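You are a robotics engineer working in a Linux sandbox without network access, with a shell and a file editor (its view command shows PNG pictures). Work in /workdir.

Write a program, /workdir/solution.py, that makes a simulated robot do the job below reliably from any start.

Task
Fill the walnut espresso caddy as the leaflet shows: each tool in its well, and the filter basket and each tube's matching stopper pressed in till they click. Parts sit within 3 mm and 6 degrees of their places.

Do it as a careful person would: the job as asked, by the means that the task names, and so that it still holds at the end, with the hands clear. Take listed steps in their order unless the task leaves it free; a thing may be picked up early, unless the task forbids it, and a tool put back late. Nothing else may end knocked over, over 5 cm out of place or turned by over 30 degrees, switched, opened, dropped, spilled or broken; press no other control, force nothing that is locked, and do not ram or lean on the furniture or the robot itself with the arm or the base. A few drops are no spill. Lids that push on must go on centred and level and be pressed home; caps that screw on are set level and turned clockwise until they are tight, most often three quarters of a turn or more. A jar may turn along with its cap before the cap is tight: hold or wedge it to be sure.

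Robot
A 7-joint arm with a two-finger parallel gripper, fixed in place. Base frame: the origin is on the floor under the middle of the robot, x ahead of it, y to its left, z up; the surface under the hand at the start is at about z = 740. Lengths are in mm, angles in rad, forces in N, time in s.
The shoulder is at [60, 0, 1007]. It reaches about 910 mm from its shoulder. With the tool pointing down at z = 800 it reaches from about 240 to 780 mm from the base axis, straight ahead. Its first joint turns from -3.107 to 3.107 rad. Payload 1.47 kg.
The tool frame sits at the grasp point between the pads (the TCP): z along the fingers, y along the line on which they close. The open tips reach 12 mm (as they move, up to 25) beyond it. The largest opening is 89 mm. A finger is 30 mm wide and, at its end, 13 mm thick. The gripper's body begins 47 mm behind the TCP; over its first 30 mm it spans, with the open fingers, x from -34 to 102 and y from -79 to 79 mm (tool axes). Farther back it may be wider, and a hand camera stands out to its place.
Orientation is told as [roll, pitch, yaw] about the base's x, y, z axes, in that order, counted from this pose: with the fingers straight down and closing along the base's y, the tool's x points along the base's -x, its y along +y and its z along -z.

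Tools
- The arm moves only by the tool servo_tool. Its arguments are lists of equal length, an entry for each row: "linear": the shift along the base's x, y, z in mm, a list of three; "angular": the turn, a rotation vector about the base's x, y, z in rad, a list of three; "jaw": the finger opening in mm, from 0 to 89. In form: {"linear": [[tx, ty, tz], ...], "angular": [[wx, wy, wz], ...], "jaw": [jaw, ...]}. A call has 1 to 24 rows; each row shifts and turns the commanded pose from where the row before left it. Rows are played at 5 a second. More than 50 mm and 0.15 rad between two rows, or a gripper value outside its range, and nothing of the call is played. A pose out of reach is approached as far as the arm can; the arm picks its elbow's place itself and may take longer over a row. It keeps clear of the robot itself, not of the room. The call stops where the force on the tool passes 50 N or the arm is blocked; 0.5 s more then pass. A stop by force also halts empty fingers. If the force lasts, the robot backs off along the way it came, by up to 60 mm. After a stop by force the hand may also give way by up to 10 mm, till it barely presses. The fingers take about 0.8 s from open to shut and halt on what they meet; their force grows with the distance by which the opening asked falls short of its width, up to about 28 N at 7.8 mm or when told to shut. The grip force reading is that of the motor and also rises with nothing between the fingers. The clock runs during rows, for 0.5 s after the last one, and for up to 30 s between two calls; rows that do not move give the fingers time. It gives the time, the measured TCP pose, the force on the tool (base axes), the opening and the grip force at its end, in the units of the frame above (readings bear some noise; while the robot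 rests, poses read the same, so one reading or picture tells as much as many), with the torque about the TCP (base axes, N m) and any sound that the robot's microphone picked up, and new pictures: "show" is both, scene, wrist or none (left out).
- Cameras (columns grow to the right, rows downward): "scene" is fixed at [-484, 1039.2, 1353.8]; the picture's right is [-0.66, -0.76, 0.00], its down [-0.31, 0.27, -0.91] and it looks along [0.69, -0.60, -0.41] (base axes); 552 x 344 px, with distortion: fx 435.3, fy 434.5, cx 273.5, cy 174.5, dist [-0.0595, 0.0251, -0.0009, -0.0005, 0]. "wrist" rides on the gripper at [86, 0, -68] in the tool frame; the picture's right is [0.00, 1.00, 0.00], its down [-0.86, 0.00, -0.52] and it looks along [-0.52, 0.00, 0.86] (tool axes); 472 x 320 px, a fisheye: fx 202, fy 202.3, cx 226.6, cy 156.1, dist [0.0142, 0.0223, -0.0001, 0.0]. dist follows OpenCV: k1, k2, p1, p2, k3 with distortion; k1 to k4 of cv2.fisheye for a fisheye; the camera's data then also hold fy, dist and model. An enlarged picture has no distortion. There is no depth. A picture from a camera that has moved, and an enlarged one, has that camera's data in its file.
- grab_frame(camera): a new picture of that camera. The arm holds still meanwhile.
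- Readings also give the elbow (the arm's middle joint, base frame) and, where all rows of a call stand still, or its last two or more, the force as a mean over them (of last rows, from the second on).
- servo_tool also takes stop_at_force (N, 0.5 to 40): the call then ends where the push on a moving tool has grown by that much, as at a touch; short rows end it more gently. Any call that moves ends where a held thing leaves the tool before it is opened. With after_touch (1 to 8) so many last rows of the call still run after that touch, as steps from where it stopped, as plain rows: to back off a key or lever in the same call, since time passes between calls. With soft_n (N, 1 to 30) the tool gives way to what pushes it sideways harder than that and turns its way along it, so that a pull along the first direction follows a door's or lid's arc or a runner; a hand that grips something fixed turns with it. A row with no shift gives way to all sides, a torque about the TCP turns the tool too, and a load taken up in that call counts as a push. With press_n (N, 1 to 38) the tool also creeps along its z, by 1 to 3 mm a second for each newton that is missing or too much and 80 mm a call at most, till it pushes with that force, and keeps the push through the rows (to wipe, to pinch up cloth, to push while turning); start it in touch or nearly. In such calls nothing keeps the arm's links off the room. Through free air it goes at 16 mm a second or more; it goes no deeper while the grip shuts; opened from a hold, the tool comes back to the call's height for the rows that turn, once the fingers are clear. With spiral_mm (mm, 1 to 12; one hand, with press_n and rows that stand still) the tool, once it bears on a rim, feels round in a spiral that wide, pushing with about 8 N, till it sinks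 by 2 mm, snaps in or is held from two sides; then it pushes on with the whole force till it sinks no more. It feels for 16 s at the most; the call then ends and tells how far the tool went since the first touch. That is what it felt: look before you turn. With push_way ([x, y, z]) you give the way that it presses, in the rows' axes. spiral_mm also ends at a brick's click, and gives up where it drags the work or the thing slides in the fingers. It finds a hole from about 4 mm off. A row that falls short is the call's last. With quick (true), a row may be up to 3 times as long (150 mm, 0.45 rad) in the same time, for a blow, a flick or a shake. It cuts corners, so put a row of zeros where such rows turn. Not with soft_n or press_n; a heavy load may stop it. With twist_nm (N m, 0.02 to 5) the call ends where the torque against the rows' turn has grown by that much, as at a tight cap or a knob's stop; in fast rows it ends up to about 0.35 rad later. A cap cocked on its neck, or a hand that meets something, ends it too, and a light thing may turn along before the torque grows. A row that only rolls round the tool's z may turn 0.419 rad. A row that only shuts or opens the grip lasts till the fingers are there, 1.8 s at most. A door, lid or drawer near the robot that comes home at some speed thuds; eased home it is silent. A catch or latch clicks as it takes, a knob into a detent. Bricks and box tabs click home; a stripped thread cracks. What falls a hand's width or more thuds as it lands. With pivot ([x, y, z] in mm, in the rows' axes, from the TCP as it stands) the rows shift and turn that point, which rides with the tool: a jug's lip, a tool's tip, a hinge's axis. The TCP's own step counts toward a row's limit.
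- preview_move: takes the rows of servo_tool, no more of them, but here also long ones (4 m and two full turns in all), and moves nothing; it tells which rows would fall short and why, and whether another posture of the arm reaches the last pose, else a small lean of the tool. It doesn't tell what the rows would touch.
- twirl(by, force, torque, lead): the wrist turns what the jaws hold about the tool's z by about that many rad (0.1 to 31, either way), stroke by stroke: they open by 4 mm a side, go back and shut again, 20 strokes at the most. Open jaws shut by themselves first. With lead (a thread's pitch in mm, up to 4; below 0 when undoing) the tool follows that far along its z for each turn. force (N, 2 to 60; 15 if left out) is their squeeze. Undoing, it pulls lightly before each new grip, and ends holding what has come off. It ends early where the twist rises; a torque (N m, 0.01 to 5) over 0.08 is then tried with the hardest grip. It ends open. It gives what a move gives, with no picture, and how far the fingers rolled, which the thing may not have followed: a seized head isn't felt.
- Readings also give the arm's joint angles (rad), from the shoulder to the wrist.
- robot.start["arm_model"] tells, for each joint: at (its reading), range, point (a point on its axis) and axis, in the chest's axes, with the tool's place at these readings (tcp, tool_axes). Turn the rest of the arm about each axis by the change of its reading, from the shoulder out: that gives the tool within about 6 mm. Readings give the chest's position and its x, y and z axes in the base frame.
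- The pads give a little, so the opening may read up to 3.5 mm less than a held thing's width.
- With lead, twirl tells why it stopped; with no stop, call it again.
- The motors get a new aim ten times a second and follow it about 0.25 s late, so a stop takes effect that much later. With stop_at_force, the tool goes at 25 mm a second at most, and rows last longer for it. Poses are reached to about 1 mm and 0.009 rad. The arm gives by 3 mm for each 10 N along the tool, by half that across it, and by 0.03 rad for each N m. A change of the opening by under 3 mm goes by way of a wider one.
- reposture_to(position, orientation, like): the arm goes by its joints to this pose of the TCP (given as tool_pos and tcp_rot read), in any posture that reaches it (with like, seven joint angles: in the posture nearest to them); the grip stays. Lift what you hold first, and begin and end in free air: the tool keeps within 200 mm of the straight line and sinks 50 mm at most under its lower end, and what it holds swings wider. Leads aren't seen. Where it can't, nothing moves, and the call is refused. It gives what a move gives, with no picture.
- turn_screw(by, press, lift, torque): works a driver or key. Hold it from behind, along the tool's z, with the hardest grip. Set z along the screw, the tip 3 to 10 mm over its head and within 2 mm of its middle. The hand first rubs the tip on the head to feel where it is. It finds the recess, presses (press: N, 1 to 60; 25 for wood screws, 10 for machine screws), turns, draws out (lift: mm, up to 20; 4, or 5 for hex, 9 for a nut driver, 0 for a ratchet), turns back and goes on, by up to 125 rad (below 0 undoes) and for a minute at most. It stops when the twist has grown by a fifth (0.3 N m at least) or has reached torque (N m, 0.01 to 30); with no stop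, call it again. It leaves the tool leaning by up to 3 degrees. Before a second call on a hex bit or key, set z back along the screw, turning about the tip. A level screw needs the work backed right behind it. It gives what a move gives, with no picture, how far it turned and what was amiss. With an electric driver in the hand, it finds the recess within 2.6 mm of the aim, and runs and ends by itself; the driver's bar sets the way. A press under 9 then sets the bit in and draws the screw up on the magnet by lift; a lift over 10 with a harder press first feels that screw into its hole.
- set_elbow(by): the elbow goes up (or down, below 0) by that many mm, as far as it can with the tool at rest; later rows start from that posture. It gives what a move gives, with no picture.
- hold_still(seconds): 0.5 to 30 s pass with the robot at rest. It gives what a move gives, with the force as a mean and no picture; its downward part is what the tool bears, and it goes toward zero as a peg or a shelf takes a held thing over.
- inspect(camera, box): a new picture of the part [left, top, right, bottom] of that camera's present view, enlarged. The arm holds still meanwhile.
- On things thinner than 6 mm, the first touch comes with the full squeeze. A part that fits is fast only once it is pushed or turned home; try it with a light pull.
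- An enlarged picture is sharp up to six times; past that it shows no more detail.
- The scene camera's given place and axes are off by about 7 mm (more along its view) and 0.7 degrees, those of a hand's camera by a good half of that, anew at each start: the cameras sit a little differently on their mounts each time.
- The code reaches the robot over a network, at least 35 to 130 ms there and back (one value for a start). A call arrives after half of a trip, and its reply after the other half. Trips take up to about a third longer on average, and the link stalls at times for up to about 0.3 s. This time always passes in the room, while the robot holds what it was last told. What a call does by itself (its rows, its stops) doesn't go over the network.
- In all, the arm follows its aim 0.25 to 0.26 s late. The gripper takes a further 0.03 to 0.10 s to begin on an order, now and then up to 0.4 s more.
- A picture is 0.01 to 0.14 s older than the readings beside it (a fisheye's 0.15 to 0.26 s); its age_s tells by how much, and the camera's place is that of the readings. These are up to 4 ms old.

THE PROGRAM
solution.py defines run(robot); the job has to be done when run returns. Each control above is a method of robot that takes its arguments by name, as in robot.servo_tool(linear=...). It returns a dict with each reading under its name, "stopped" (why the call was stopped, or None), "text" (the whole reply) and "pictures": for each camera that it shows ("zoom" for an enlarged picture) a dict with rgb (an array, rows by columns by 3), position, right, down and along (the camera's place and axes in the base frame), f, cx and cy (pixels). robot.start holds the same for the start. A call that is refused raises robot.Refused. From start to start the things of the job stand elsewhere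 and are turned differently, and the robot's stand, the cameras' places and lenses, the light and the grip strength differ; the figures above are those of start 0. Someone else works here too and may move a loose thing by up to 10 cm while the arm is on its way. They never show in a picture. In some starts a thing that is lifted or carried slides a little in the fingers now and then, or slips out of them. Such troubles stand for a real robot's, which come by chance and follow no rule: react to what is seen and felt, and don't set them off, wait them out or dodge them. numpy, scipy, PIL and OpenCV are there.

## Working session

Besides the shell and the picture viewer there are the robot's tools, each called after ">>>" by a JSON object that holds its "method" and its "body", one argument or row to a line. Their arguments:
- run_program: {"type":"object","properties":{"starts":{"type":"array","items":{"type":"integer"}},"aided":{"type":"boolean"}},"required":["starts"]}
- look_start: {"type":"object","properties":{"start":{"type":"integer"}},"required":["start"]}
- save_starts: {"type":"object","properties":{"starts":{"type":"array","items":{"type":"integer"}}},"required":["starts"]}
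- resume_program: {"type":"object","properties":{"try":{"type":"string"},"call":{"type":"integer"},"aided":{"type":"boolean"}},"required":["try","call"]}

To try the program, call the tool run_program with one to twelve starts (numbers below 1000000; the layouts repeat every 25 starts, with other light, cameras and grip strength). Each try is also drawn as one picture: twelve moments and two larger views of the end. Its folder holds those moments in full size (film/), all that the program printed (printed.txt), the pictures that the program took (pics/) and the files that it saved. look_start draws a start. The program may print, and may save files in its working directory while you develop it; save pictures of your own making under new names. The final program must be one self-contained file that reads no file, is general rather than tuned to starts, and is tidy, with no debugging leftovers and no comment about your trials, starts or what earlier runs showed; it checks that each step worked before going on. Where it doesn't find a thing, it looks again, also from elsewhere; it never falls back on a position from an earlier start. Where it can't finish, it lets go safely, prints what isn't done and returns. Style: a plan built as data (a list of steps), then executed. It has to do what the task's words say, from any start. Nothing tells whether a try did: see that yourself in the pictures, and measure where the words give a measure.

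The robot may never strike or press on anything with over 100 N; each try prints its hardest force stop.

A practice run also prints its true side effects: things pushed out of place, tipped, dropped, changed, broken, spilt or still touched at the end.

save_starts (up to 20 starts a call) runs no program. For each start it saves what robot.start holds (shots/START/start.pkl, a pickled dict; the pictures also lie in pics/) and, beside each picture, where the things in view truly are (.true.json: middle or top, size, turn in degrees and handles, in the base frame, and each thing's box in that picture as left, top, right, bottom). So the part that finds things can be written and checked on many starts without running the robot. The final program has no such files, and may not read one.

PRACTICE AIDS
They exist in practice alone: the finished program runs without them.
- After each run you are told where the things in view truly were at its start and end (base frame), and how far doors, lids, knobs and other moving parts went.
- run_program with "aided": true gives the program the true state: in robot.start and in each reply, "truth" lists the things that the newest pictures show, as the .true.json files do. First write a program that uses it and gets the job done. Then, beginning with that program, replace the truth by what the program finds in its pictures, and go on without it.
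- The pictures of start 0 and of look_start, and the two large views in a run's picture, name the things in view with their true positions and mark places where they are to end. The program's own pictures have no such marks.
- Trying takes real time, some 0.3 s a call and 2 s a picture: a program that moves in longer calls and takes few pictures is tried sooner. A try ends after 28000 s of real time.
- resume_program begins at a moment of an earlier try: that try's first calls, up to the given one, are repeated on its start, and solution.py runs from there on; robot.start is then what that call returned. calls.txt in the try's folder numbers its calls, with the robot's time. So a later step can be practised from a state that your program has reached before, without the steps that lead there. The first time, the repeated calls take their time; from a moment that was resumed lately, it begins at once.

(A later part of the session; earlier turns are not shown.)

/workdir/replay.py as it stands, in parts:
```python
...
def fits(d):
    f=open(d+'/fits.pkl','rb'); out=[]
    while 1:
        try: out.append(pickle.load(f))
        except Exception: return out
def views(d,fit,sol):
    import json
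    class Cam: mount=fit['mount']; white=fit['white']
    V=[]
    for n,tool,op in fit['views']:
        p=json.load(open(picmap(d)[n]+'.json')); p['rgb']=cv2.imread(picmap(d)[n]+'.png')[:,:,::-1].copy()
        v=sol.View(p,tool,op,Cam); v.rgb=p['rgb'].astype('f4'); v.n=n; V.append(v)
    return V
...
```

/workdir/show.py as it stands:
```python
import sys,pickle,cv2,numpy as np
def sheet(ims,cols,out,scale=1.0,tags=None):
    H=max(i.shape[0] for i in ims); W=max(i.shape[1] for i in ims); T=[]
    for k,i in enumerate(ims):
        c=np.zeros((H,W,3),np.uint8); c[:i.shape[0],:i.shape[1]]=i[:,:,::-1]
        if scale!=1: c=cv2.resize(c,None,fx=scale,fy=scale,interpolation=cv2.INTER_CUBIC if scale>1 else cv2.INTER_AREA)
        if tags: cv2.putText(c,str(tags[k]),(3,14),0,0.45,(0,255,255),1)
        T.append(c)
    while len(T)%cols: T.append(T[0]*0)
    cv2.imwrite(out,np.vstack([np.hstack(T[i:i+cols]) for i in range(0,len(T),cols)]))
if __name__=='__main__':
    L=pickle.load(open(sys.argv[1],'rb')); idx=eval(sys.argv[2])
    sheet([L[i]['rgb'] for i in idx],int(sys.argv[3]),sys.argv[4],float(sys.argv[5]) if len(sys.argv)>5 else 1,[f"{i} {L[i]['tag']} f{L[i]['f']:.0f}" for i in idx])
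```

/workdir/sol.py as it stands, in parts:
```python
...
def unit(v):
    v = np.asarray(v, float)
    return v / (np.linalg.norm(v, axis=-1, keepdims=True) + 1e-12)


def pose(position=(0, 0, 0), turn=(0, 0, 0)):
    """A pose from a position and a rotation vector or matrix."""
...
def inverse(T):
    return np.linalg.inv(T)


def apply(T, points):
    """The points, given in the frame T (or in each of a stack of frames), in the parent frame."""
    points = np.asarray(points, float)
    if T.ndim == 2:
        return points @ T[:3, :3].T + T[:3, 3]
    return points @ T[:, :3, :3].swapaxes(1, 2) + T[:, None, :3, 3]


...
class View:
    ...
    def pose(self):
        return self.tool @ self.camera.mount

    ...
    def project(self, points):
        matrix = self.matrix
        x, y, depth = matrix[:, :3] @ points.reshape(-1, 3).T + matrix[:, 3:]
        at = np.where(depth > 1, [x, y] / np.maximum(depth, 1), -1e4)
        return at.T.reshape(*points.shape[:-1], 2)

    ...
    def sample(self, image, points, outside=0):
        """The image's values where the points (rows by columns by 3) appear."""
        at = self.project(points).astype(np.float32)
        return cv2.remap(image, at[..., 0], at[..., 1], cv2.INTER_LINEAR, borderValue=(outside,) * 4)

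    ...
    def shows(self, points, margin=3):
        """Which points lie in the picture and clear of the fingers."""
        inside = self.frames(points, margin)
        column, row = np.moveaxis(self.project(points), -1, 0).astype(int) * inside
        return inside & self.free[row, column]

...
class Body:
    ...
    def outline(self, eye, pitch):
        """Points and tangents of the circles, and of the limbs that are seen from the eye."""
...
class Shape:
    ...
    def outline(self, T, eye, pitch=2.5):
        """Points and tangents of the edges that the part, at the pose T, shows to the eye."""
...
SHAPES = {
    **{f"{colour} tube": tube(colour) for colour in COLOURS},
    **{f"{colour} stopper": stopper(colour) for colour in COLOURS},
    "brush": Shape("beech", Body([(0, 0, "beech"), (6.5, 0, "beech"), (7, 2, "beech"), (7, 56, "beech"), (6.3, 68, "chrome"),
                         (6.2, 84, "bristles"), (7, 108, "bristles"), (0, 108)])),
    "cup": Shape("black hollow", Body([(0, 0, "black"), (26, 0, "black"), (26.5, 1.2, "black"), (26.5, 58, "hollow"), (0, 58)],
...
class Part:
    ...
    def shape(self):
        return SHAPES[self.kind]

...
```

```bash
cd /workdir; sed -n 1,175p runs/012_start7/trace.txt | cut -c1-170
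```

```text
  15   29   29    caddy 4 [ 2.6  5.1 -0.7] yaw -0.01 sup 0.84
  51   67   71 scenery [array([-51.4, 319.8]), array([229.4, 368.8])]
  51   67   77   seek leveller 12 [-415.9   66.2  -41.1] t4.1 c0.90 e0.63 | next 15 c0.91 e0.47
  51   67   79   seek cup 12 [-206.8  -69.2  -29.6] t0.4 c0.50 e0.51 | next 59 c0.21 e0.56
  51   67   81   seek red tube 12 [-308.   244.   -38.8] t0.2 c0.46 e0.59 | next 11 c0.07 e0.47
  51   67   83   seek teal tube 12 [282.6 172.1 -28.7] t0.8 c0.58 e0.65 | next 12 c0.17 e0.51
  51   67   85   seek yellow tube 12 [139.5 185.4 -28.8] t0.5 c0.35 e0.56 | next 6 c0.15 e0.43
  51   67   86   seek red stopper 12 [-391.   223.7  -39.4] t8.4 c0.98 e0.61 | next 9 c0.96 e0.56
  51   67   88   seek teal stopper 12 [-296.9   90.3  -28.7] t5.0 c0.94 e0.53 | next 4 c0.89 e0.47
  51   67   91   seek yellow stopper 12 [ 38.5 115.5 -28.1] t5.3 c0.97 e0.61 | next 8 c0.95 e0.48
  51   67   96   seek portafilter 12 [393.3  60.3 -29. ] t5.0 c0.70 e0.58 | next 69 c0.69 e0.43
  51   67   98   seek tamper 12 [-213.8  184.1  -30.2] t0.6 c0.59 e0.59 | next 97 c0.51 e0.17
  51   67  100   seek basket 12 [333.3 -54.9 -28.9] t1.9 c0.45 e0.67 | next 18 c0.44 e0.33
  51   67  103   seek inner glass 12 [217.3 150.  -29.8] t0.6 c0.86 e0.61 | next 57 c0.86 e0.56
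  51   67  105   seek outer glass 12 [-276.9  -92.3  -28.8] t0.6 c0.88 e0.56 | next 57 c0.88 e0.55
  51   67  107   seek brush 12 [ 59.  166.4 -28.2] t3.3 c0.22 e0.56 | next 6 c0.17 e0.58
  59  105  136   seek red tube 2 [-308.4  245.1  -41.9] t0.0 c0.34 e0.76 | next 86 c-0.06 e0.62
  59  105  142   plan b0 tilt 0 tight 0.2 [ 0.   0.  88.4]
  64  117  150   recheck red tube 1 c0.46 e0.78 [0.1 0.  0.7] t0.0
  69  126  159    held c0.57 e0.77 dmid [0.5 0.1 0.1] drot [-0.5 -0.1 -0. ] w 24.8
  74  135  171    held c0.65 e0.81 dmid [ 0.4 -0.  -0.4] drot [0.  0.1 0. ] w 24.8
  74  135  171    caddy 1 [-0.2 -0.1 -0. ] yaw -0.02 sup 0.77
  76  139  174    align [ 0.1 -0.1 -0. ] [-0.1 -0.2  0.1]
  78  144  182    STOP servo_tool stopped in row 6: it sank and bears again, or is held from two sides; the commanded pose is now the measured o
  80  146  185    SPIRAL
  80  146  185    insert True [-0.9 -0.1  1.1] tilt 1 F [0.4 0.1 0.8]
  81  147  186   release [-135.   45.  -24.] t0.0
  90  160  198    caddy 2 [ 0.2  0.2 -0.3] yaw 0.13 sup 0.80
  90  160  198   recheck red tube 2 c-0.16 e0.71 [ 0.  -0.1 -0.1] t0.3
  90  160  198 SEATED red tube
  98  168  210   seek teal tube 2 [282.1 171.6 -29.4] t0.0 c0.56 e0.77 | next 86 c-0.08 e0.66
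  98  168  214   plan b10 tilt 10 tight 0.2 [-4.6  0.  88. ]
 103  182  223   recheck teal tube 1 c0.80 e0.78 [-0.3 -0.2  0.4] t0.1
 108  191  233    held c0.71 e0.70 dmid [ 0.1  0.1 -0. ] drot [-0.4 -0.3  0.1] w 24.8
 113  202  248    held c0.71 e0.69 dmid [ 0.1 -0.1  0.2] drot [ 0.   0.4 -0. ] w 24.8
 113  202  248    caddy 1 [0.1 0.1 0.5] yaw -0.06 sup 0.79
 121  211  259    align [-0.1 -0.2  0.3] [-0.1 -0.2  0.3]
 122  216  266    insert True [-0.7  0.4  0.4] tilt 10 F [-0.3 -1.   1. ]
 123  217  266   release [-95.  45. -24.] t0.0
 132  228  277    caddy 2 [-0.3  0.  -0.4] yaw 0.01 sup 0.80
 132  228  278   recheck teal tube 2 c-0.10 e0.76 [ 0.7 -0.1 -0.2] t0.2
 132  228  278 SEATED teal tube
 140  236  288   seek yellow tube 2 [139.3 184.7 -29.9] t0.0 c0.45 e0.78 | next 86 c-0.11 e0.66
 140  236  292   plan b0 tilt 0 tight 0.2 [ 0.   0.  88.4]
 145  246  299   recheck yellow tube 1 c0.46 e0.83 [0.3 0.3 0.8] t0.1
 150  255  308    held c0.25 e0.77 dmid [ 0.4 -0.4 -0.3] drot [ 0.6 -0.2  0. ] w 25.2
 155  263  318    held c0.57 e0.73 dmid [ 0.1  0.  -0.1] drot [-0.1  0.1 -0. ] w 25.2
 155  263  318    caddy 1 [ 0.3 -0.2  0.6] yaw -0.01 sup 0.85
 164  273  328    align [ 0.2  0.1 -0.2] [-0.2 -0.4  0.3]
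 165  278  333    insert True [-0.6 -0.3  0.4] tilt 1 F [1.3 0.6 0.4]
 166  279  334   release [-55.  45. -24.] t0.0
 175  292  345    caddy 2 [-0.1 -0.1 -0.1] yaw -0.07 sup 0.82
 175  292  345   recheck yellow tube 2 c-0.13 e0.77 [0.2 0.7 0.1] t0.1
 175  292  345 SEATED yellow tube
 183  304  359   seek red stopper 2 [-390.1  222.1  -41.2] t8.4 c0.99 e0.82 | next 10 c0.86 e0.44
 183  304  363   plan b0 tilt 8 tight 0.3 [ 0.   0.  38.3]
 188  315  370   recheck red stopper 1 c0.99 e0.80 [0.1 0.2 0.8] t1.2
 193  324  379    held c0.94 e0.84 dmid [-0.8 -0.1 -0.2] drot [-0.2  0.8  0. ] w 27.0
 198  331  389    held c0.75 e0.70 dmid [-0.5  0.   0.5] drot [-0. -0.  0.] w 27.0
 198  331  389    caddy 1 [ 0.1 -0.1 -0. ] yaw -0.01 sup 0.81
 206  340  398    align [ 0.1 -0.2  0. ] [ 0.  -0.2  0. ]
 207  345  402    HEARD snap
 207  345  402    insert True [ 0.1 -0.9 -1.2] tilt 1 F [-0.4 -0.8  0.4]
 208  346  403   release [-135.   45.   52.] t0.0
 217  355  414    caddy 2 [ 0.   0.1 -0.4] yaw 0.07 sup 0.82
 217  355  415   recheck red stopper 2 c0.44 e0.74 [-0.6  0.1 -0.4] t0.4
 217  355  415 SEATED red stopper
 225  366  427   seek teal stopper 2 [-298.3   90.   -29.9] t0.1 c0.98 e0.78 | next 28 c0.95 e0.48
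 225  366  431   plan b0 tilt 0 tight 0.3 [ 0.   0.  33.3]
 230  378  439   recheck teal stopper 1 c0.98 e0.76 [ 0.3 -0.3 -0.1] t0.9
 235  386  447    held c0.95 e0.78 dmid [-1.5 -0.2  0. ] drot [ 0.1 -1.2  0. ] w 26.8
 240  393  455    held c0.85 e0.72 dmid [ 0.   0.  -0.2] drot [ 0.1 -0.3  0. ] w 26.8
 240  393  455    caddy 1 [-0.4 -0.1  0.5] yaw -0.11 sup 0.80
 249  403  465    align [-0.1 -0.   0.2] [0.  0.2 0. ]
 250  407  471    HEARD snap
 250  407  471    insert True [ 1.4 -1.  -0.8] tilt 2 F [ 0.6 -1.2  1.5]
 251  408  472   release [-95.  45.  52.] t0.0
 260  418  484    caddy 2 [ 0.1  0.2 -0.5] yaw 0.10 sup 0.83
 260  418  484   recheck teal stopper 2 c0.24 e0.77 [-0.  -0.1  0. ] t0.3
 260  418  484 SEATED teal stopper
 268  428  496   seek yellow stopper 2 [ 39.9 115.1 -29.8] t0.2 c0.95 e0.81 | next 28 c0.93 e0.49
 268  428  499   plan b0 tilt 0 tight 0.6 [ 0.   0.  33.3]
 273  439  507   recheck yellow stopper 1 c0.97 e0.75 [-0.   0.1  1.1] t0.5
 278  447  516    held c0.89 e0.77 dmid [-1.5 -0.1  1. ] drot [-1.  -1.3 -0. ] w 26.8
 283  455  525    held c0.94 e0.76 dmid [ 0.1  0.1 -0.1] drot [-0.4  0.2 -0. ] w 26.8
 283  455  525    caddy 1 [-0.1 -0.2  0.2] yaw -0.05 sup 0.80
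 292  465  535    align [ 0.4 -0.2 -0.7] [-0.2 -0.1 -0. ]
 293  469  540    HEARD snap
 293  469  540    insert True [ 0.1 -0.6 -0.3] tilt 2 F [ 0.7 -1.3  0. ]
 294  470  541   release [-55.  45.  52.] t0.0
 303  480  553    caddy 2 [ 0.1  0.1 -0.3] yaw 0.01 sup 0.84
 303  480  553   recheck yellow stopper 2 c0.24 e0.73 [-0.4  0.  -0.1] t0.2
 303  480  553 SEATED yellow stopper
 311  490  566   seek brush 2 [ 55. 167. -29.] t0.1 c0.31 e0.63 | next 4 c0.26 e0.59
 311  490  570   plan b0 tilt 0 tight 0.2 [ 0.  0. 73.]
 315  499  576   recheck brush 1 c0.38 e0.62 [-1.7  0.4 -5.6] t3.1
 315  499  576 TROUBLE it is no longer where it was
 323  510  589   seek brush 2 [ 54.6 167.2 -29.7] t0.3 c0.36 e0.61 | next 9 c0.32 e0.59
 323  510  592   plan b0 tilt 0 tight 0.2 [ 0.  0. 73.]
 327  519  598   recheck brush 1 c0.36 e0.60 [-2.4 -0.7 -6.3] t2.6
 327  519  598 TROUBLE it is no longer where it was
 335  528  609   seek brush 2 [ 55.4 166.9 -29. ] t0.2 c0.37 e0.65 | next 8 c0.32 e0.60
 335  528  613   plan b0 tilt 0 tight 0.2 [ 0.   0.  77.5]
 339  540  620   recheck brush 1 c0.36 e0.60 [-2.1 -0.3 -6.6] t2.7
 339  540  620 TROUBLE it is no longer where it was
 347  549  633   seek brush 2 [ 54.7 167.  -29.6] t0.3 c0.39 e0.66 | next 8 c0.30 e0.60
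 347  549  636   plan b0 tilt 0 tight 0.3 [ 0.  0. 60.]
 351  560  643   recheck brush 1 c0.35 e0.61 [-2.6 -0.6 -6.8] t2.9
 351  560  643 TROUBLE it is no longer where it was
 359  572  656   seek brush 2 [ 55.2 167.2 -29.2] t0.0 c0.39 e0.66 | next 10 c0.28 e0.59
 359  572  659   plan b0 tilt 0 tight 0.2 [ 0.   0.  77.5]
 363  581  666   recheck brush 1 c0.32 e0.61 [-2.1 -0.2 -5.5] t3.2
 363  581  666 TROUBLE it is no longer where it was
 371  592  677   seek brush 2 [ 54.9 166.9 -28.9] t0.1 c0.36 e0.66 | next 9 c0.31 e0.59
 371  592  681   plan b0 tilt 0 tight 0.2 [ 0.   0.  77.5]
 375  601  687   recheck brush 1 c0.34 e0.60 [-2.1  0.6 -7.1] t2.5
 375  601  687 TROUBLE it is no longer where it was
 383  611  699   seek brush 2 [ 55.2 167.  -29.7] t0.1 c0.37 e0.69 | next 9 c0.33 e0.61
 383  611  702   plan b10 tilt 10 tight 0.3 [-3.5  0.  59.7]
 387  620  708   recheck brush 1 c0.39 e0.62 [ 1.1 -2.  -4.6] t3.6
 387  620  708 TROUBLE it is no longer where it was
 395  628  721   seek brush 2 [ 55.1 166.8 -29.3] t0.1 c0.38 e0.67 | next 9 c0.28 e0.55
 395  628  724   plan b0 tilt 0 tight 0.3 [ 0.   0.  57.5]
 399  638  731   recheck brush 1 c0.34 e0.60 [-1.9  1.  -6.5] t2.9
 399  638  731 TROUBLE it is no longer where it was
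 407  648  743   seek brush 2 [ 54.7 167.  -29.6] t0.3 c0.37 e0.61 | next 5 c0.38 e0.55
 407  648  746   plan b0 tilt 0 tight 0.2 [ 0.  0. 73.]
 411  658  753   recheck brush 1 c0.31 e0.60 [-2.3  0.6 -6.4] t2.3
 411  658  753 TROUBLE it is no longer where it was
 419  667  766   seek brush 2 [ 54.9 167.  -29.8] t0.1 c0.41 e0.68 | next 11 c0.33 e0.57
 419  667  769   plan b10 tilt 10 tight 0.2 [-3.5  0.  79.7]
 423  679  777   recheck brush 1 c0.40 e0.64 [ 0.2  3.2 -5.6] t3.1
 423  679  777 TROUBLE it is no longer where it was
 431  688  790   seek brush 2 [ 55.3 166.8 -29.6] t0.2 c0.37 e0.66 | next 9 c0.31 e0.59
 431  688  792   plan b0 tilt 0 tight 0.3 [ 0.   0.  62.5]
 435  698  798   recheck brush 1 c0.31 e0.58 [-1.9  0.7 -5.9] t2.9
 435  698  798 TROUBLE it is no longer where it was
 443  708  810   seek brush 2 [ 55.  166.9 -29.3] t0.0 c0.40 e0.67 | next 9 c0.26 e0.60
 443  708  813   plan b10 tilt 10 tight 0.2 [ 4.2  0.  64.1]
 447  716  819   recheck brush 1 c0.34 e0.68 [-0.6 -0.8 -5. ] t1.9
 447  716  819 TROUBLE it is no longer where it was
 447  716  819 TROUBLE it could not be seated
 455  727  831   seek cup 2 [-206.8  -69.1  -29.6] t0.0 c0.70 e0.79 | next 58 c0.09 e0.67
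 455  727  836   plan b0 tilt 0 tight 0.2 [ 0.   0.  67.6]
 460  739  844   recheck cup 1 c0.70 e0.79 [-0.2 -0.1  0.1] t0.1
 465  748  854    held c0.81 e0.79 dmid [-0.3 -0.2 -0.6] drot [-0.  -0.3 -0. ] w 53.0
 470  757  866    held c0.80 e0.57 dmid [ 0.6  0.1 -0.9] drot [-0.1 -0.1 -0. ] w 53.0
 470  757  866    caddy 1 [-0.4 -0.1  0.7] yaw 0.03 sup 0.89
 479  767  875    align [-0.1 -0.4 -0. ] [-0.2  0.2  0.2]
 480  772  882    insert True [0.6 0.2 1.3] tilt 0 F [-0.2  0.2  0.4]
 481  773  883   release [ 29.  40. -20.] t0.0
 490  787  897    caddy 2 [ 0.2  0.2 -0.5] yaw -0.09 sup 0.82
 490  787  897   recheck cup 2 c0.06 e0.70 [ 1.   0.7 -0.4] t0.2
 490  787  897 SEATED cup
 498  796  908   seek inner glass 2 [217.  150.5 -29.7] t0.0 c0.92 e0.77 | next 59 c0.88 e0.58
 498  796  913   plan b0 tilt 0 tight 0.2 [ 0.   0.  67.2]
 503  807  919   recheck inner glass 1 c0.87 e0.75 [-0.  -0.3  0.4] t0.2
 508  816  928    held c0.88 e0.71 dmid [ 0.9 -0.1  0.2] drot [-0.  -0.2  0. ] w 42.0
 513  823  936    held c0.19 e0.64 dmid [ 0.5 -0.  -0.5] drot [ 0. -0.  0.] w 42.0
 513  823  937    caddy 1 [ 0.4 -0.   1.2] yaw 0.10 sup 0.81
 521  832  946    align [ 0.   0.1 -0.3] [ 0.2  0.3 -0.3]
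 522  838  952    insert True [0.5 0.  0.1] tilt 0 F [ 0.4 -0.2 -0.1]
 523  839  954   release [ 85.  40. -16.] t0.0
 532  850  966    caddy 2 [-0.3 -0.1 -1.2] yaw -0.05 sup 0.80
 532  850  966   recheck inner glass 2 c-0.25 e0.69 [ 1.  -0.2 -0.9] t0.2
 532  850  966 SEATED inner glass
 540  862  978   seek outer glass 2 [-276.7  -92.4  -29.6] t0.1 c0.87 e0.79 | next 57 c0.87 e0.60
 540  862  983   plan b0 tilt 0 tight 0.2 [ 0.   0.  67.2]
 545  874  990   recheck outer glass 1 c0.80 e0.76 [-0.   0.   0.6] t0.1
 550  883 1000    held c0.93 e0.75 dmid [ 0.5 -0.1  0. ] drot [-0.  -0.2  0. ] w 41.6
 555  893 1013    held c0.42 e0.61 dmid [ 0.4  0.  -0.5] drot [-0.1 -0.1 -0. ] w 41.6
 555  893 1013    caddy 1 [ 0.6 -0.1  1.2] yaw 0.15 sup 0.77
 564  903 1024    align [ 0.2  0.5 -0.2] [-0.  -0.1 -0. ]
 565  908 1030    insert True [0.3 0.6 0.3] tilt 0 F [-0.4 -0.9  0.8]
 566  910 1031   release [134.  40. -16.] t0.0
```

```bash
cd /workdir; cat m1.py replay.py; ls runs; ls runs/012_start7 | head -20
```

```text
import sys,sol,numpy as np,cv2
from replay import *
from show import sheet
def draw(v,shape,T,k=2,dots=True,crop=True):
    im=cv2.resize(np.clip(255*(v.rgb/255)**0.7,0,255).astype('u1'),None,fx=k,fy=k,interpolation=cv2.INTER_CUBIC)
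    P,_=shape.outline(T,v.eye); U=(v.project(P)+0.5)*k-0.5
    for u in U:
        if dots and abs(u).max()<5000: cv2.circle(im,(int(round(u[0])),int(round(u[1]))),1,(0,255,0),-1)
    if crop:
        lo=np.maximum(U.min(0)-25,0).astype(int); hi=(U.max(0)+25).astype(int); im=im[lo[1]:hi[1],lo[0]:hi[0]]
    return im
if __name__=='__main__':
    d=sys.argv[1]; ims=[]
    for kind,name,i,vi in eval(sys.argv[2]):
        f=[f for f in fits(d) if f['kind']==kind and f['name']==name][i]; v=views(d,f,sol)[vi]
        im=draw(v,sol.SHAPES[name],f['T']); s=min(1.6,700/max(im.shape[:2])); ims.append(cv2.resize(im,None,fx=s,fy=s,interpolation=cv2.INTER_CUBIC))
    sheet(ims,2,'v/a.png')
# replay.py RUNDIR : runs the recorded solution.py (or current build with 'new') against the recorded replies
import sys,pickle,cv2,numpy as np,glob
import functools
@functools.lru_cache(None)
def picmap(d):
    calls=[int(l.split()[0]) for l in open(d+'/calls.txt') if 'inspect' in l]
    return dict(zip(calls,sorted((f[:-4] for f in glob.glob(d+'/pics/*_zoom.png')),key=lambda f:int(f.split('/')[-1].split('_')[0]))))
class Done(BaseException): pass
class Replay:
    class Refused(Exception): pass
    def __init__(s,d,upto=10**9):
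        s.d=d; s.f=open(d+'/rec.pkl','rb'); s.start=pickle.load(s.f); s.n=0; s.upto=upto
    def __getattr__(s,name):
        def f(**k):
            s.n+=1
            if s.n>s.upto: raise Done
            try: nm,kk,r=pickle.load(s.f)
            except EOFError: raise Done
            if nm!=name: print('DIVERGED',s.n,nm,name); raise Done
            if isinstance(r,str): raise s.Refused(r)
            for c,p in r['pictures'].items(): p['rgb']=cv2.imread(picmap(s.d)[s.n]+'.png')[:,:,::-1].copy()
            return r
        return f
def records(d):
    f=open(d+'/rec.pkl','rb'); out=[pickle.load(f)]
    while 1:
        try: out.append(pickle.load(f))
        except EOFError: return out

def fits(d):
    f=open(d+'/fits.pkl','rb'); out=[]
    while 1:
        try: out.append(pickle.load(f))
        except Exception: return out
def views(d,fit,sol):
    import json
    class Cam: mount=fit['mount']; white=fit['white']
    V=[]
    for n,tool,op in fit['views']:
        p=json.load(open(picmap(d)[n]+'.json')); p['rgb']=cv2.imread(picmap(d)[n]+'.png')[:,:,::-1].copy()
        v=sol.View(p,tool,op,Cam); v.rgb=p['rgb'].astype('f4'); v.n=n; V.append(v)
    return V
if __name__=='__main__':
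    import solution
    try: solution.run(Replay(sys.argv[1],int(sys.argv[2])),False)
    except Done: pass
002_start1
004_start1
005_start1
006_start26
007_start26
009_start100
009_start102
009_start103
009_start105
009_start109
009_start112
009_start116
009_start117
009_start118
009_start120
009_start123
009_start124
010_start7
011_start7
012_start7
calls.txt
film
film.png
fits.pkl
pics
printed.txt
rec.pkl
solution.py
trace.txt
```

```bash
cd /workdir; sed -n 176,260p runs/012_start7/trace.txt | cut -c1-170; cat > m2.py <<'E'
import sys,sol,numpy as np,cv2
from replay import *
from show import sheet
d='runs/012_start7'
F=fits(d)
f=[f for f in F if f['kind']=='recheck' and f['name']=='brush']
s=[f for f in F if f['kind']=='seek' and f['name']=='brush']
ims=[]
for fit,vi in ((s[1],0),(s[1],1),(f[0],0),(f[6],0)):
    v=views(d,fit,sol)[vi]
    cad=fit['extra'] if fit['kind']=='seek' else fit['extra'][0]
    T=cad@sol.pose((55,167,-29.6))
    k=3
    im=cv2.resize(np.clip(255*(v.rgb/255)**0.7,0,255).astype('u1'),None,fx=k,fy=k,interpolation=cv2.INTER_CUBIC)
    P,_=sol.SHAPES['brush'].outline(T,v.eye); U=(v.project(P)+0.5)*k-0.5
    im2=im.copy()
    for u in U: cv2.circle(im2,(int(round(u[0])),int(round(u[1]))),1,(0,255,0),-1)
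    lo=np.maximum(U.min(0)-45,0).astype(int); hi=(U.max(0)+45).astype(int)
    for i in (im,im2):
        i=i[lo[1]:hi[1],lo[0]:hi[0]]; sc=min(1,600/max(i.shape[:2])); ims.append(cv2.resize(i,None,fx=sc,fy=sc))
sheet(ims,4,'v/a.png')
E
python3 m2.py
```

```text
 575  922 1043    caddy 2 [-0.7  0.4 -0.5] yaw -0.10 sup 0.82
 575  922 1044   recheck outer glass 2 c-0.12 e0.71 [ 0.9 -0.7 -0.7] t0.3
 575  922 1044 SEATED outer glass
 583  934 1056   seek tamper 2 [-213.9  183.6  -30.8] t0.0 c0.57 e0.62 | next 71 c0.38 e0.18
 583  934 1061   plan b0 tilt 0 tight 0.2 [ 0.  0. 78.]
 588  948 1071   recheck tamper 1 c0.52 e0.59 [0.5 0.1 0.4] t0.3
 593  957 1080    held c0.39 e0.56 dmid [ 0.9 -0.3 -1.1] drot [ 0.3 -0.7  0. ] w 33.4
 598  965 1090    held c0.15 e0.59 dmid [-0.3  0.   0.5] drot [-0.   0.5 -0. ] w 33.4
 598  965 1090    caddy 1 [ 0.7 -0.6 -0.1] yaw -0.07 sup 0.81
 602  970 1095    align [-0.1  0.1 -0.4] [0.1 0.3 0.2]
 603  975 1099    insert True [-0.5  0.4 -0.3] tilt 0 F [ 0.2 -0.1  0.4]
 604  976 1100   release [-124.  -35.  -12.] t0.0
 613  990 1113    caddy 2 [-0.3  0.5 -0.1] yaw 0.05 sup 0.84
 613  990 1114   recheck tamper 2 c0.01 e0.54 [ 0.5  1.5 -0.9] t1.4
 613  990 1114 SEATED tamper
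 621 1001 1126   seek leveller 2 [-418.3   67.5  -43.3] t3.5 c0.89 e0.71 | next 47 c0.43 e0.50
 621 1001 1129   plan b0 tilt 0 tight 0.2 [ 0.   0.  42.5]
 626 1012 1136   recheck leveller 1 c0.96 e0.70 [ 0.5 -0.4 -0.1] t1.2
 631 1021 1144    held c0.95 e0.60 dmid [-0.3 -0.2 -1.8] drot [-0.1  1.9  0. ] w 57.0
 636 1032 1155    held c0.83 e0.55 dmid [-0.2 -0.  -0. ] drot [-0.2 -0.2  0. ] w 57.0
 636 1032 1155    caddy 1 [ 0.2 -0.4  0.1] yaw 0.04 sup 0.84
 638 1035 1159    align [ 0.1 -0.2  0.1] [-0.2  0.1  0.1]
 639 1040 1163    insert True [-0.2  0.   0.3] tilt 2 F [ 0.   0.1 -2.9]
 640 1040 1164   release [-56. -35. -12.] t0.0
 649 1051 1175    caddy 2 [-0.7  0.5 -0.1] yaw -0.09 sup 0.78
 649 1051 1176   recheck leveller 2 c0.15 e0.62 [ 0.6  0.2 -1. ] t3.8
 649 1051 1176 SEATED leveller
 657 1064 1191   seek portafilter 2 [393.6  60.4 -29.7] t5.3 c0.56 e0.61 | next 251 c0.54 e0.36
 657 1064 1194   plan b0 tilt 5 tight 0.4 [-68.   -0.   40.5]
 662 1076 1202   recheck portafilter 1 c0.68 e0.66 [-0.3  0.1 -0.2] t2.0
 667 1086 1212    held c0.35 e0.61 dmid [ 0.5 -0.  -0.2] drot [-0.3 -0.   0.1] w 22.8
 672 1095 1222    held c0.21 e0.49 dmid [ 0.  -0.  -0.4] drot [-0.3  0.2 -0.1] w 22.8
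 672 1095 1222    caddy 1 [ 0.9 -0.1  0.4] yaw 0.20 sup 0.72
 681 1106 1233    align [0.5 0.4 0.2] [-0.1  0.   0.1]
 682 1109 1235    insert True [0.3 0.3 5.6] tilt 1 F [-0.2  0.5 -3.1]
 683 1110 1236   release [118. -35. -10.] t0.0
 692 1122 1249    caddy 2 [-0.8  0.1 -0.6] yaw -0.16 sup 0.74
 692 1122 1250   recheck portafilter 2 c0.09 e0.60 [-0.5 -0.4 -1.9] t1.1
 692 1122 1250 SEATED portafilter
 700 1134 1263   seek basket 2 [334.3 -55.  -30.1] t0.3 c0.59 e0.73 | next 4 c0.56 e0.42
 700 1134 1264   plan b0 tilt 0 tight 0.2 [ 0.   0.  41.5]
 705 1144 1271   recheck basket 1 c0.81 e0.70 [0.  0.  0.1] t0.1
 710 1152 1280    held c0.80 e0.68 dmid [-0.7 -0.2 -0.1] drot [ 0.4 -0.2  0. ] w 58.8
 715 1160 1289    held c0.81 e0.63 dmid [ 0.1 -0.1 -0.2] drot [-0.2  0.2 -0. ] w 58.8
 715 1160 1290    caddy 1 [ 0.3 -0.1  0.9] yaw -0.09 sup 0.69
 719 1165 1294    align [ 0.1  0.  -0.2] [-0.2 -0.1 -0. ]
 720 1170 1299    insert True [0.2 0.5 3.9] tilt 0 F [ 0.6 -0.5  1.2]
 721 1172 1300   release [118. -35.  -3.] t0.0
 730 1186 1314    caddy 2 [-0.1  0.2 -0.8] yaw 0.06 sup 0.66
 730 1186 1315   recheck basket 2 c0.14 e0.56 [0.7 0.3 0.4] t1.0
 730 1186 1315 SEATED basket
 734 1198 1326    HEARD snap
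 735 1199 1328    STOP servo_tool stopped in row 4: the held thing left the tool; the commanded pose is now the measured one
 736 1201 1329 PRESSED basket
 749 1224 1350    caddy 4 [-0.1 -0.3 -0.2] yaw 0.07 sup 0.75
 749 1224 1350   recheck basket 4 c0.12 e0.41 [-0.1  0.2  0.8] t0.5
 749 1224 1351   recheck cup 4 c0.06 e0.50 [ 1.1  0.6 -0.4] t0.6
 749 1224 1351   recheck inner glass 4 c-0.27 e0.59 [-0.6  0.4  0.2] t0.5
 749 1224 1351   recheck leveller 4 c0.10 e0.56 [ 0.   0.2 -0.9] t3.2
 749 1224 1352   recheck outer glass 4 c0.09 e0.60 [ 0.   0.5 -0. ] t0.3
 749 1224 1352   recheck portafilter 4 c0.13 e0.54 [-0.2  0.5 -0.7] t0.3
 749 1224 1352   recheck red stopper 4 c0.65 e0.68 [-0.3  0.8 -0. ] t0.9
 749 1224 1352   recheck red tube 4 c-0.49 e0.00 [0. 0. 0.] t0.0
 749 1224 1353   recheck tamper 4 c0.05 e0.53 [-1.4 -0.4 -1.1] t1.0
 749 1224 1353   recheck teal stopper 4 c0.45 e0.64 [-0.1 -0.3  0.1] t0.2
 749 1224 1353   recheck teal tube 4 c-0.38 e0.00 [ 0. -0.  0.] t0.0
 749 1224 1353   recheck yellow stopper 4 c0.42 e0.64 [-0.4 -0.1  0.1] t0.6
 749 1224 1353   recheck yellow tube 4 c-0.36 e0.00 [ 0. -0.  0.] t0.0
 757 1238 1366    caddy 2 [ 0.3  0.2 -0.3] yaw 0.07 sup 0.72
 757 1238 1366   recheck red tube 2 c-0.60 e0.00 [0. 0. 0.] t0.0
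 757 1238 1367   seek red tube 2 [-124.7   43.2    4.5] t13.9 c-0.67 e0.37 | next 30 c-0.60 e0.00
 757 1238 1368   seek red tube 2 [-304.1 -140.1  -35.6] t36.3 c0.17 e0.17 | next 8 c0.16 e0.16
 793 1279 1414   recheck brush 12 c0.16 e0.53 [ 0.6 -0.3  2.8] t1.4
 793 1279 1414   recheck teal tube 12 c-0.36 e0.00 [ 0. -0.  0.] t0.0
 793 1279 1414   recheck yellow tube 12 c-0.45 e0.00 [ 0. -0.  0.] t0.0
 793 1279 1418   seek red tube 12 [-519.9 -135.4   -0.5] t109.4 c0.19 e0.07 | next 11 c0.08 e0.07
 793 1279 1419   seek teal tube 12 [-519.9 -135.4   -0.5] t109.4 c0.19 e0.07 | next 11 c0.08 e0.07
 793 1279 1420   seek yellow tube 12 [-519.9 -135.4   -0.5] t109.4 c0.19 e0.07 | next 11 c0.08 e0.07
 793 1279 1423   seek red tube 12 [-519.9 -135.4   -0.5] t109.4 c0.19 e0.07 | next 11 c0.08 e0.07
 793 1279 1425   seek teal tube 12 [-519.9 -135.4   -0.5] t109.4 c0.19 e0.07 | next 11 c0.08 e0.07
 793 1279 1427   seek yellow tube 12 [-519.9 -135.4   -0.5] t109.4 c0.19 e0.07 | next 11 c0.08 e0.07
 793 1279 1429 TROUBLE it is not to be seen
 829 1332 1476   recheck brush 12 c0.19 e0.56 [ 0.4 -0.5  1. ] t1.6
 829 1332 1479   seek red tube 12 [-518.2 -138.7  -15.6] t106.5 c0.18 e0.06 | next 8 c0.13 e0.07
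 829 1332 1480   seek teal tube 12 [-518.2 -138.7  -15.6] t106.5 c0.18 e0.06 | next 8 c0.13 e0.07
```

View /workdir/v/a.png

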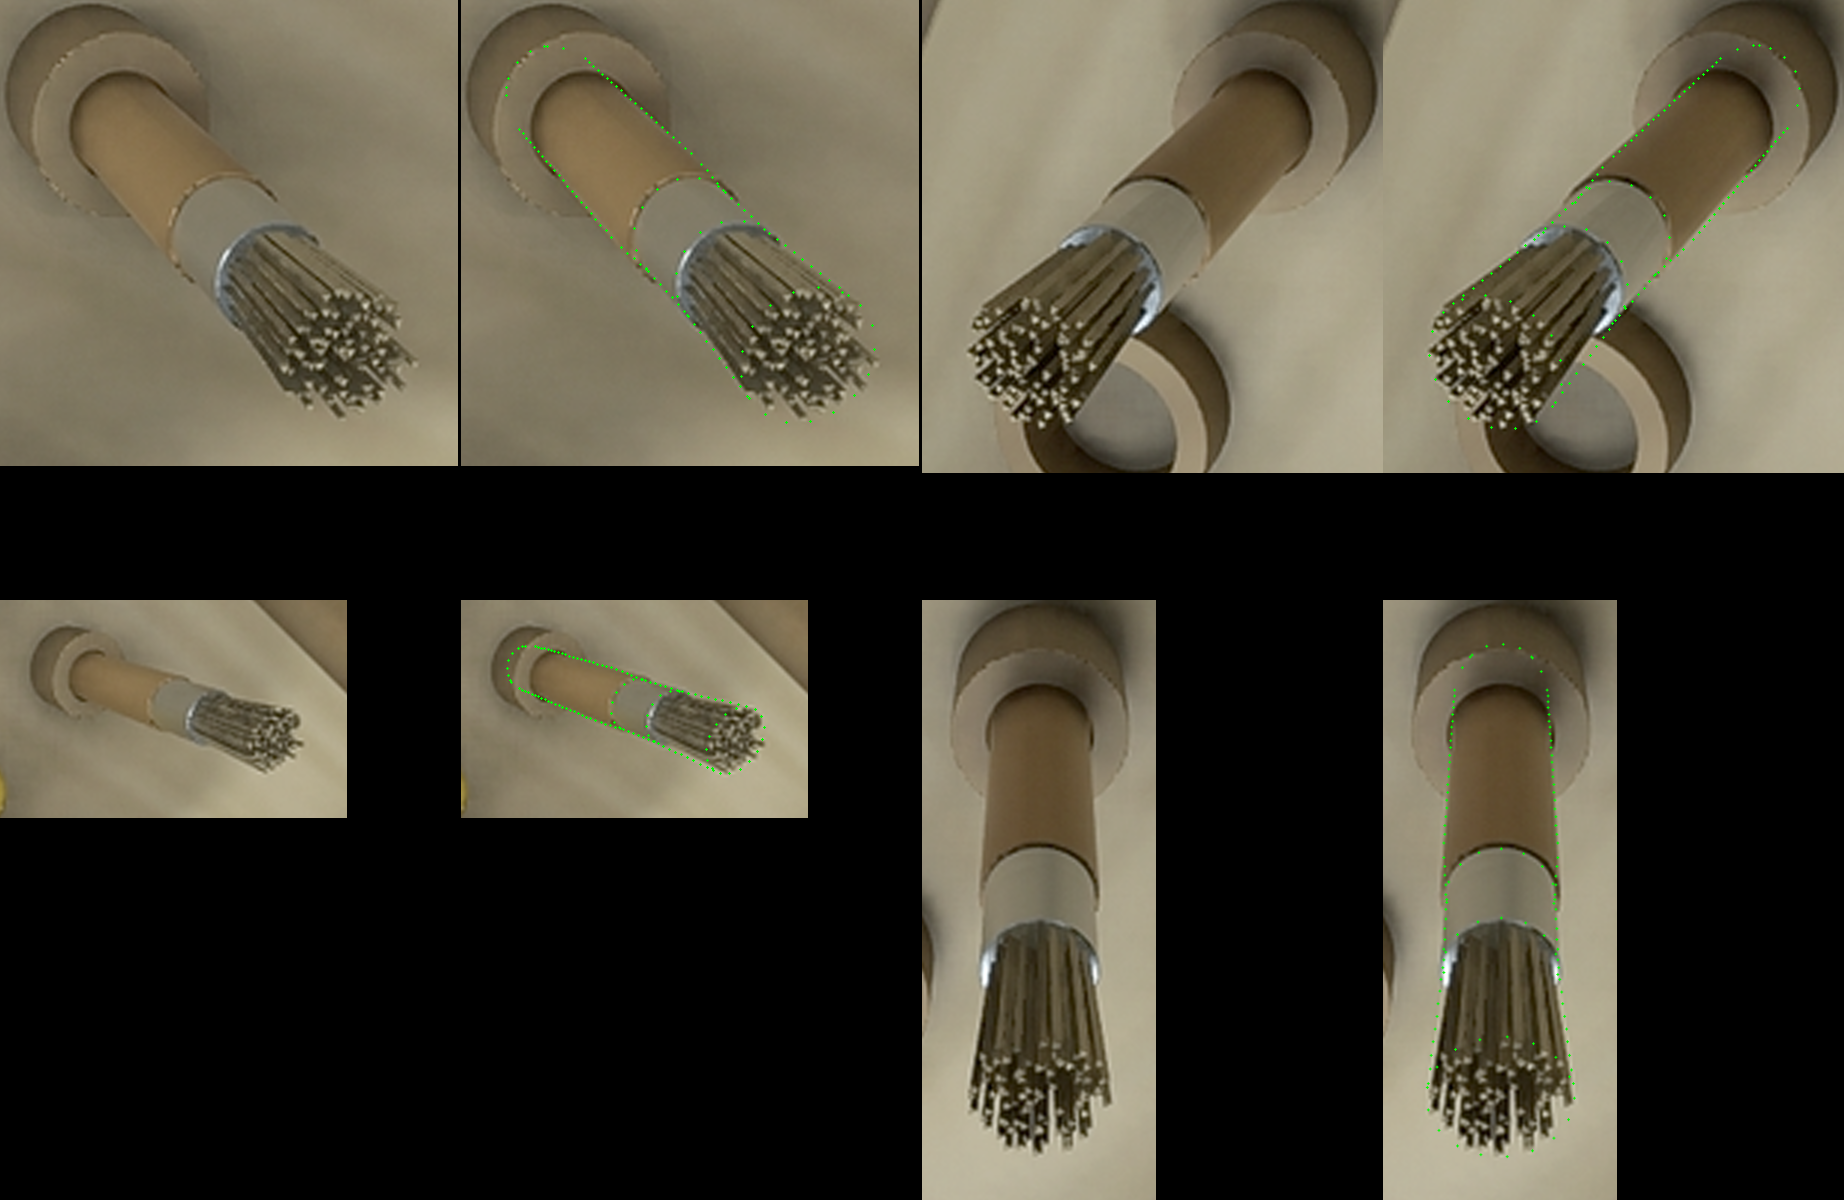

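```bash
cd /workdir; cat > m3.py <<'E'
# (r,z) Hough of limb and circle edge strength for a part, over many views
import sys,sol,numpy as np,cv2,pickle
from replay import *
from show import sheet
d='runs/012_start7'; F=fits(d)
def hough(items,shape,R,Z):
    limb=np.zeros((len(Z),len(R))); circ=np.zeros((len(Z),len(R))); n=0
    for v,T in items:
        g=np.log(v.smooth+12); gx=cv2.Sobel(g,cv2.CV_32F,1,0)/8; gy=cv2.Sobel(g,cv2.CV_32F,0,1)/8
        eye=sol.apply(sol.inverse(T),v.eye); a0=np.arctan2(eye[1],eye[0])
        r,z=np.meshgrid(R,Z)
        def strength(P,D):
            Pw=sol.apply(T,P.reshape(-1,3)).reshape(P.shape); Qw=sol.apply(T,(P+D).reshape(-1,3)).reshape(P.shape)
            t=sol.unit(v.project(Qw)-v.project(Pw))
            s=np.linalg.norm(v.sample(gx,Pw)*t[...,1:]-v.sample(gy,Pw)*t[...,:1],axis=-1)*v.focal/np.linalg.norm(v.eye-T[:3,3])/4
            return s/(s+0.05)*v.shows(Pw)
        for sg in (-1,1):
            a=a0+sg*np.arccos(np.clip(r/np.hypot(*eye[:2]),0,1))
            P=np.stack([r*np.cos(a),r*np.sin(a),z],-1); limb+=strength(P,np.array([0,0,.3]))
        for a in a0+np.radians(np.arange(-75,76,10)):
            P=np.stack([r*np.cos(a),r*np.sin(a),z],-1); circ+=strength(P,np.array([-np.sin(a),np.cos(a),0])*.3)/8
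        n+=2
    return limb/n,circ/n
def show(name,items,rmax,zmax,k):
    R=np.arange(0,rmax,1/k); Z=np.arange(-3,zmax,1/k)
    out=[]
    for m in hough(items,sol.SHAPES[name],R,Z):
        im=cv2.applyColorMap(np.clip((m-0.1)*330,0,255).astype('u1'),cv2.COLORMAP_INFERNO)[:,:,::-1].copy()
        for r,z in sol.SHAPES[name].bodies[0].corners: cv2.circle(im,(int(r*k),int((z+3)*k)),2,(0,255,0),-1)
        im=im[::-1].copy()
        for z in range(0,int(zmax),10): cv2.putText(im,str(z),(0,int(len(Z)-(z+3)*k)),0,0.4,(255,255,255))
        for r in range(0,int(rmax),5): cv2.line(im,(int(r*k),0),(int(r*k),8),(255,255,255))
        out.append(im)
    return out
if __name__=='__main__':
    items=[]
    for fit in [f for f in F if f['kind']=='seek' and f['name']=='brush' and len(f['views'])==2][:10]:
        for v in views(d,fit,sol): items.append((v,fit['extra']@sol.pose((55,167,-29.6))))
    ims=show('brush',items,14,114,8)
    for name,rm,zm,k in (('tamper',30,80,8),('leveller',33,40,10)):
        items=[]
        for fit in [f for f in F if f['name']==name and len(f['views'])<=4 and f['kind'] in('seek','recheck')]:
            if fit['kind']=='seek': T=fit['T']; cad=fit['extra']
            else: cad,T=fit['extra']
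            loc=sol.apply(sol.inverse(cad)@T,sol.SHAPES[name].middle)
            z=-12 if abs(loc[1]+35)<3 and abs(loc[0])<160 else (-29.6 if abs(loc[0])<380 else -41.6)
            T=cad@sol.pose((loc[0],loc[1],z))
            for v in views(d,fit,sol): items.append((v,T))
        print(name,len(items))
        ims+=show(name,items,rm,zm,k)
    H=max(i.shape[0] for i in ims)
    cv2.imwrite('v/a.png',np.hstack([np.pad(i,((0,H-i.shape[0]),(0,6),(0,0))) for i in ims])[:,:,::-1])
E
python3 m3.py
```

```text
tamper 11
leveller 13
```

View /workdir/v/a.png

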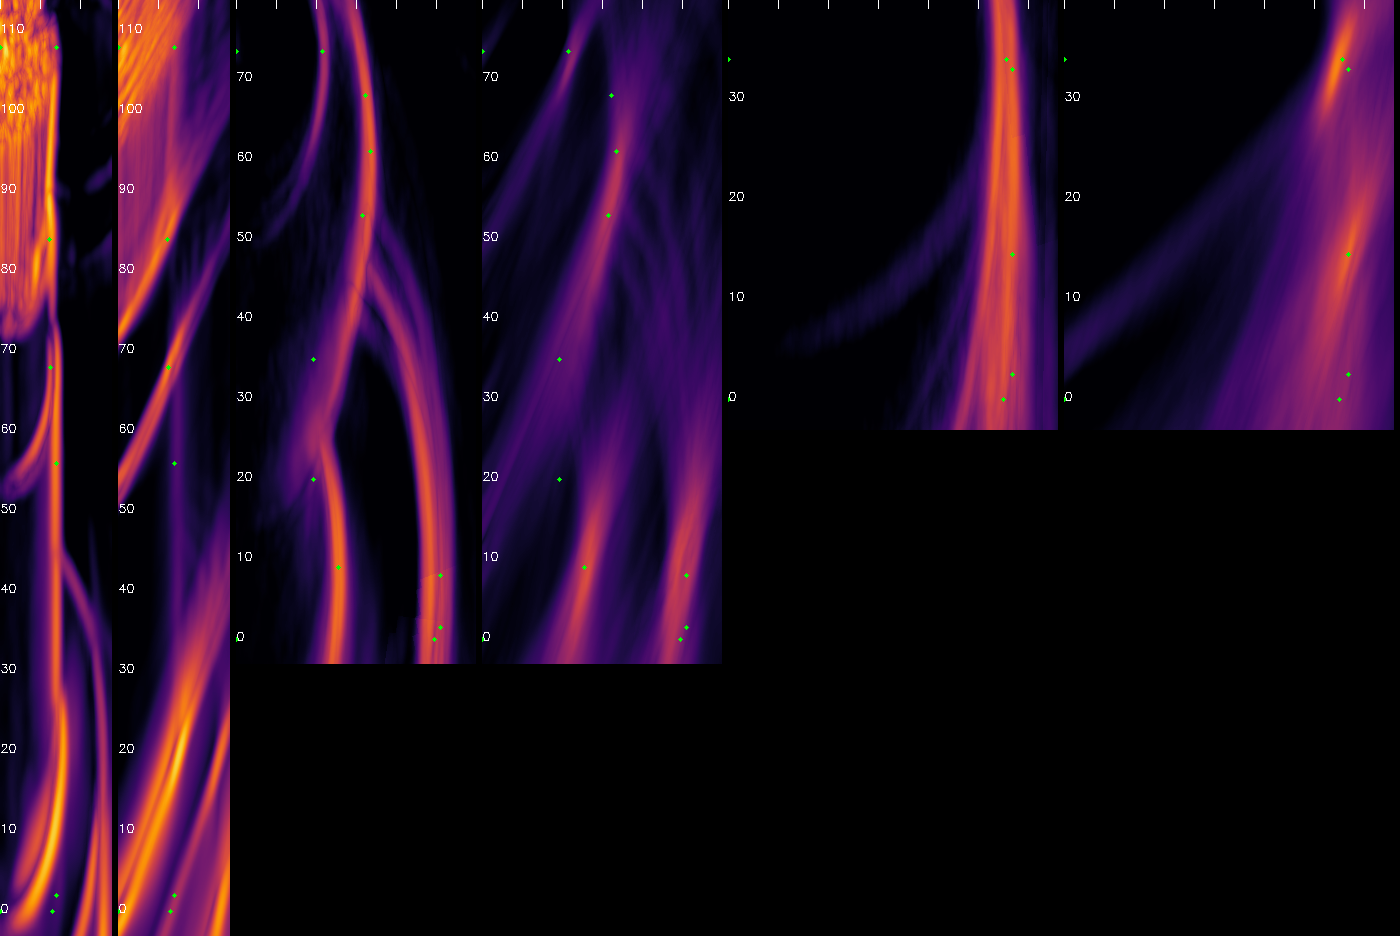

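```bash
cd /workdir; cat > m4.py <<'E'
import sys,sol,numpy as np,cv2
from replay import *
from show import sheet
d='runs/012_start7'
F=fits(d)
ims=[]
for name in ('leveller','tamper'):
    s=[f for f in F if f['kind']=='seek' and f['name']==name and len(f['views'])==2]
    h=[f for f in F if f['kind']=='held' and f['name']==name]
    for fit,vi in ((s[0],0),(h[0],0)):
        v=views(d,fit,sol)[vi]
        T=fit['T']
        if fit['kind']=='seek':
            cad=fit['extra']; loc=sol.apply(sol.inverse(cad)@T,sol.SHAPES[name].middle); T=cad@sol.pose((loc[0],loc[1],-29.6 if abs(loc[0])<380 else -41.6))
        k=3
        im=cv2.resize(np.clip(255*(v.rgb/255)**0.7,0,255).astype('u1'),None,fx=k,fy=k,interpolation=cv2.INTER_CUBIC)
        P,_=sol.SHAPES[name].outline(T,v.eye); U=(v.project(P)+0.5)*k-0.5
        for u in U[::2]: cv2.circle(im,(int(round(u[0])),int(round(u[1]))),2,(0,255,0),-1)
        lo=np.maximum(U.min(0)-45,0).astype(int); hi=(U.max(0)+45).astype(int)
        i=im[lo[1]:hi[1],lo[0]:hi[0]]; sc=min(1,700/max(i.shape[:2])); ims.append(cv2.resize(i,None,fx=sc,fy=sc,interpolation=cv2.INTER_AREA))
sheet(ims,2,'v/a.png')
E
python3 m4.py
```

```text
(no output)
```

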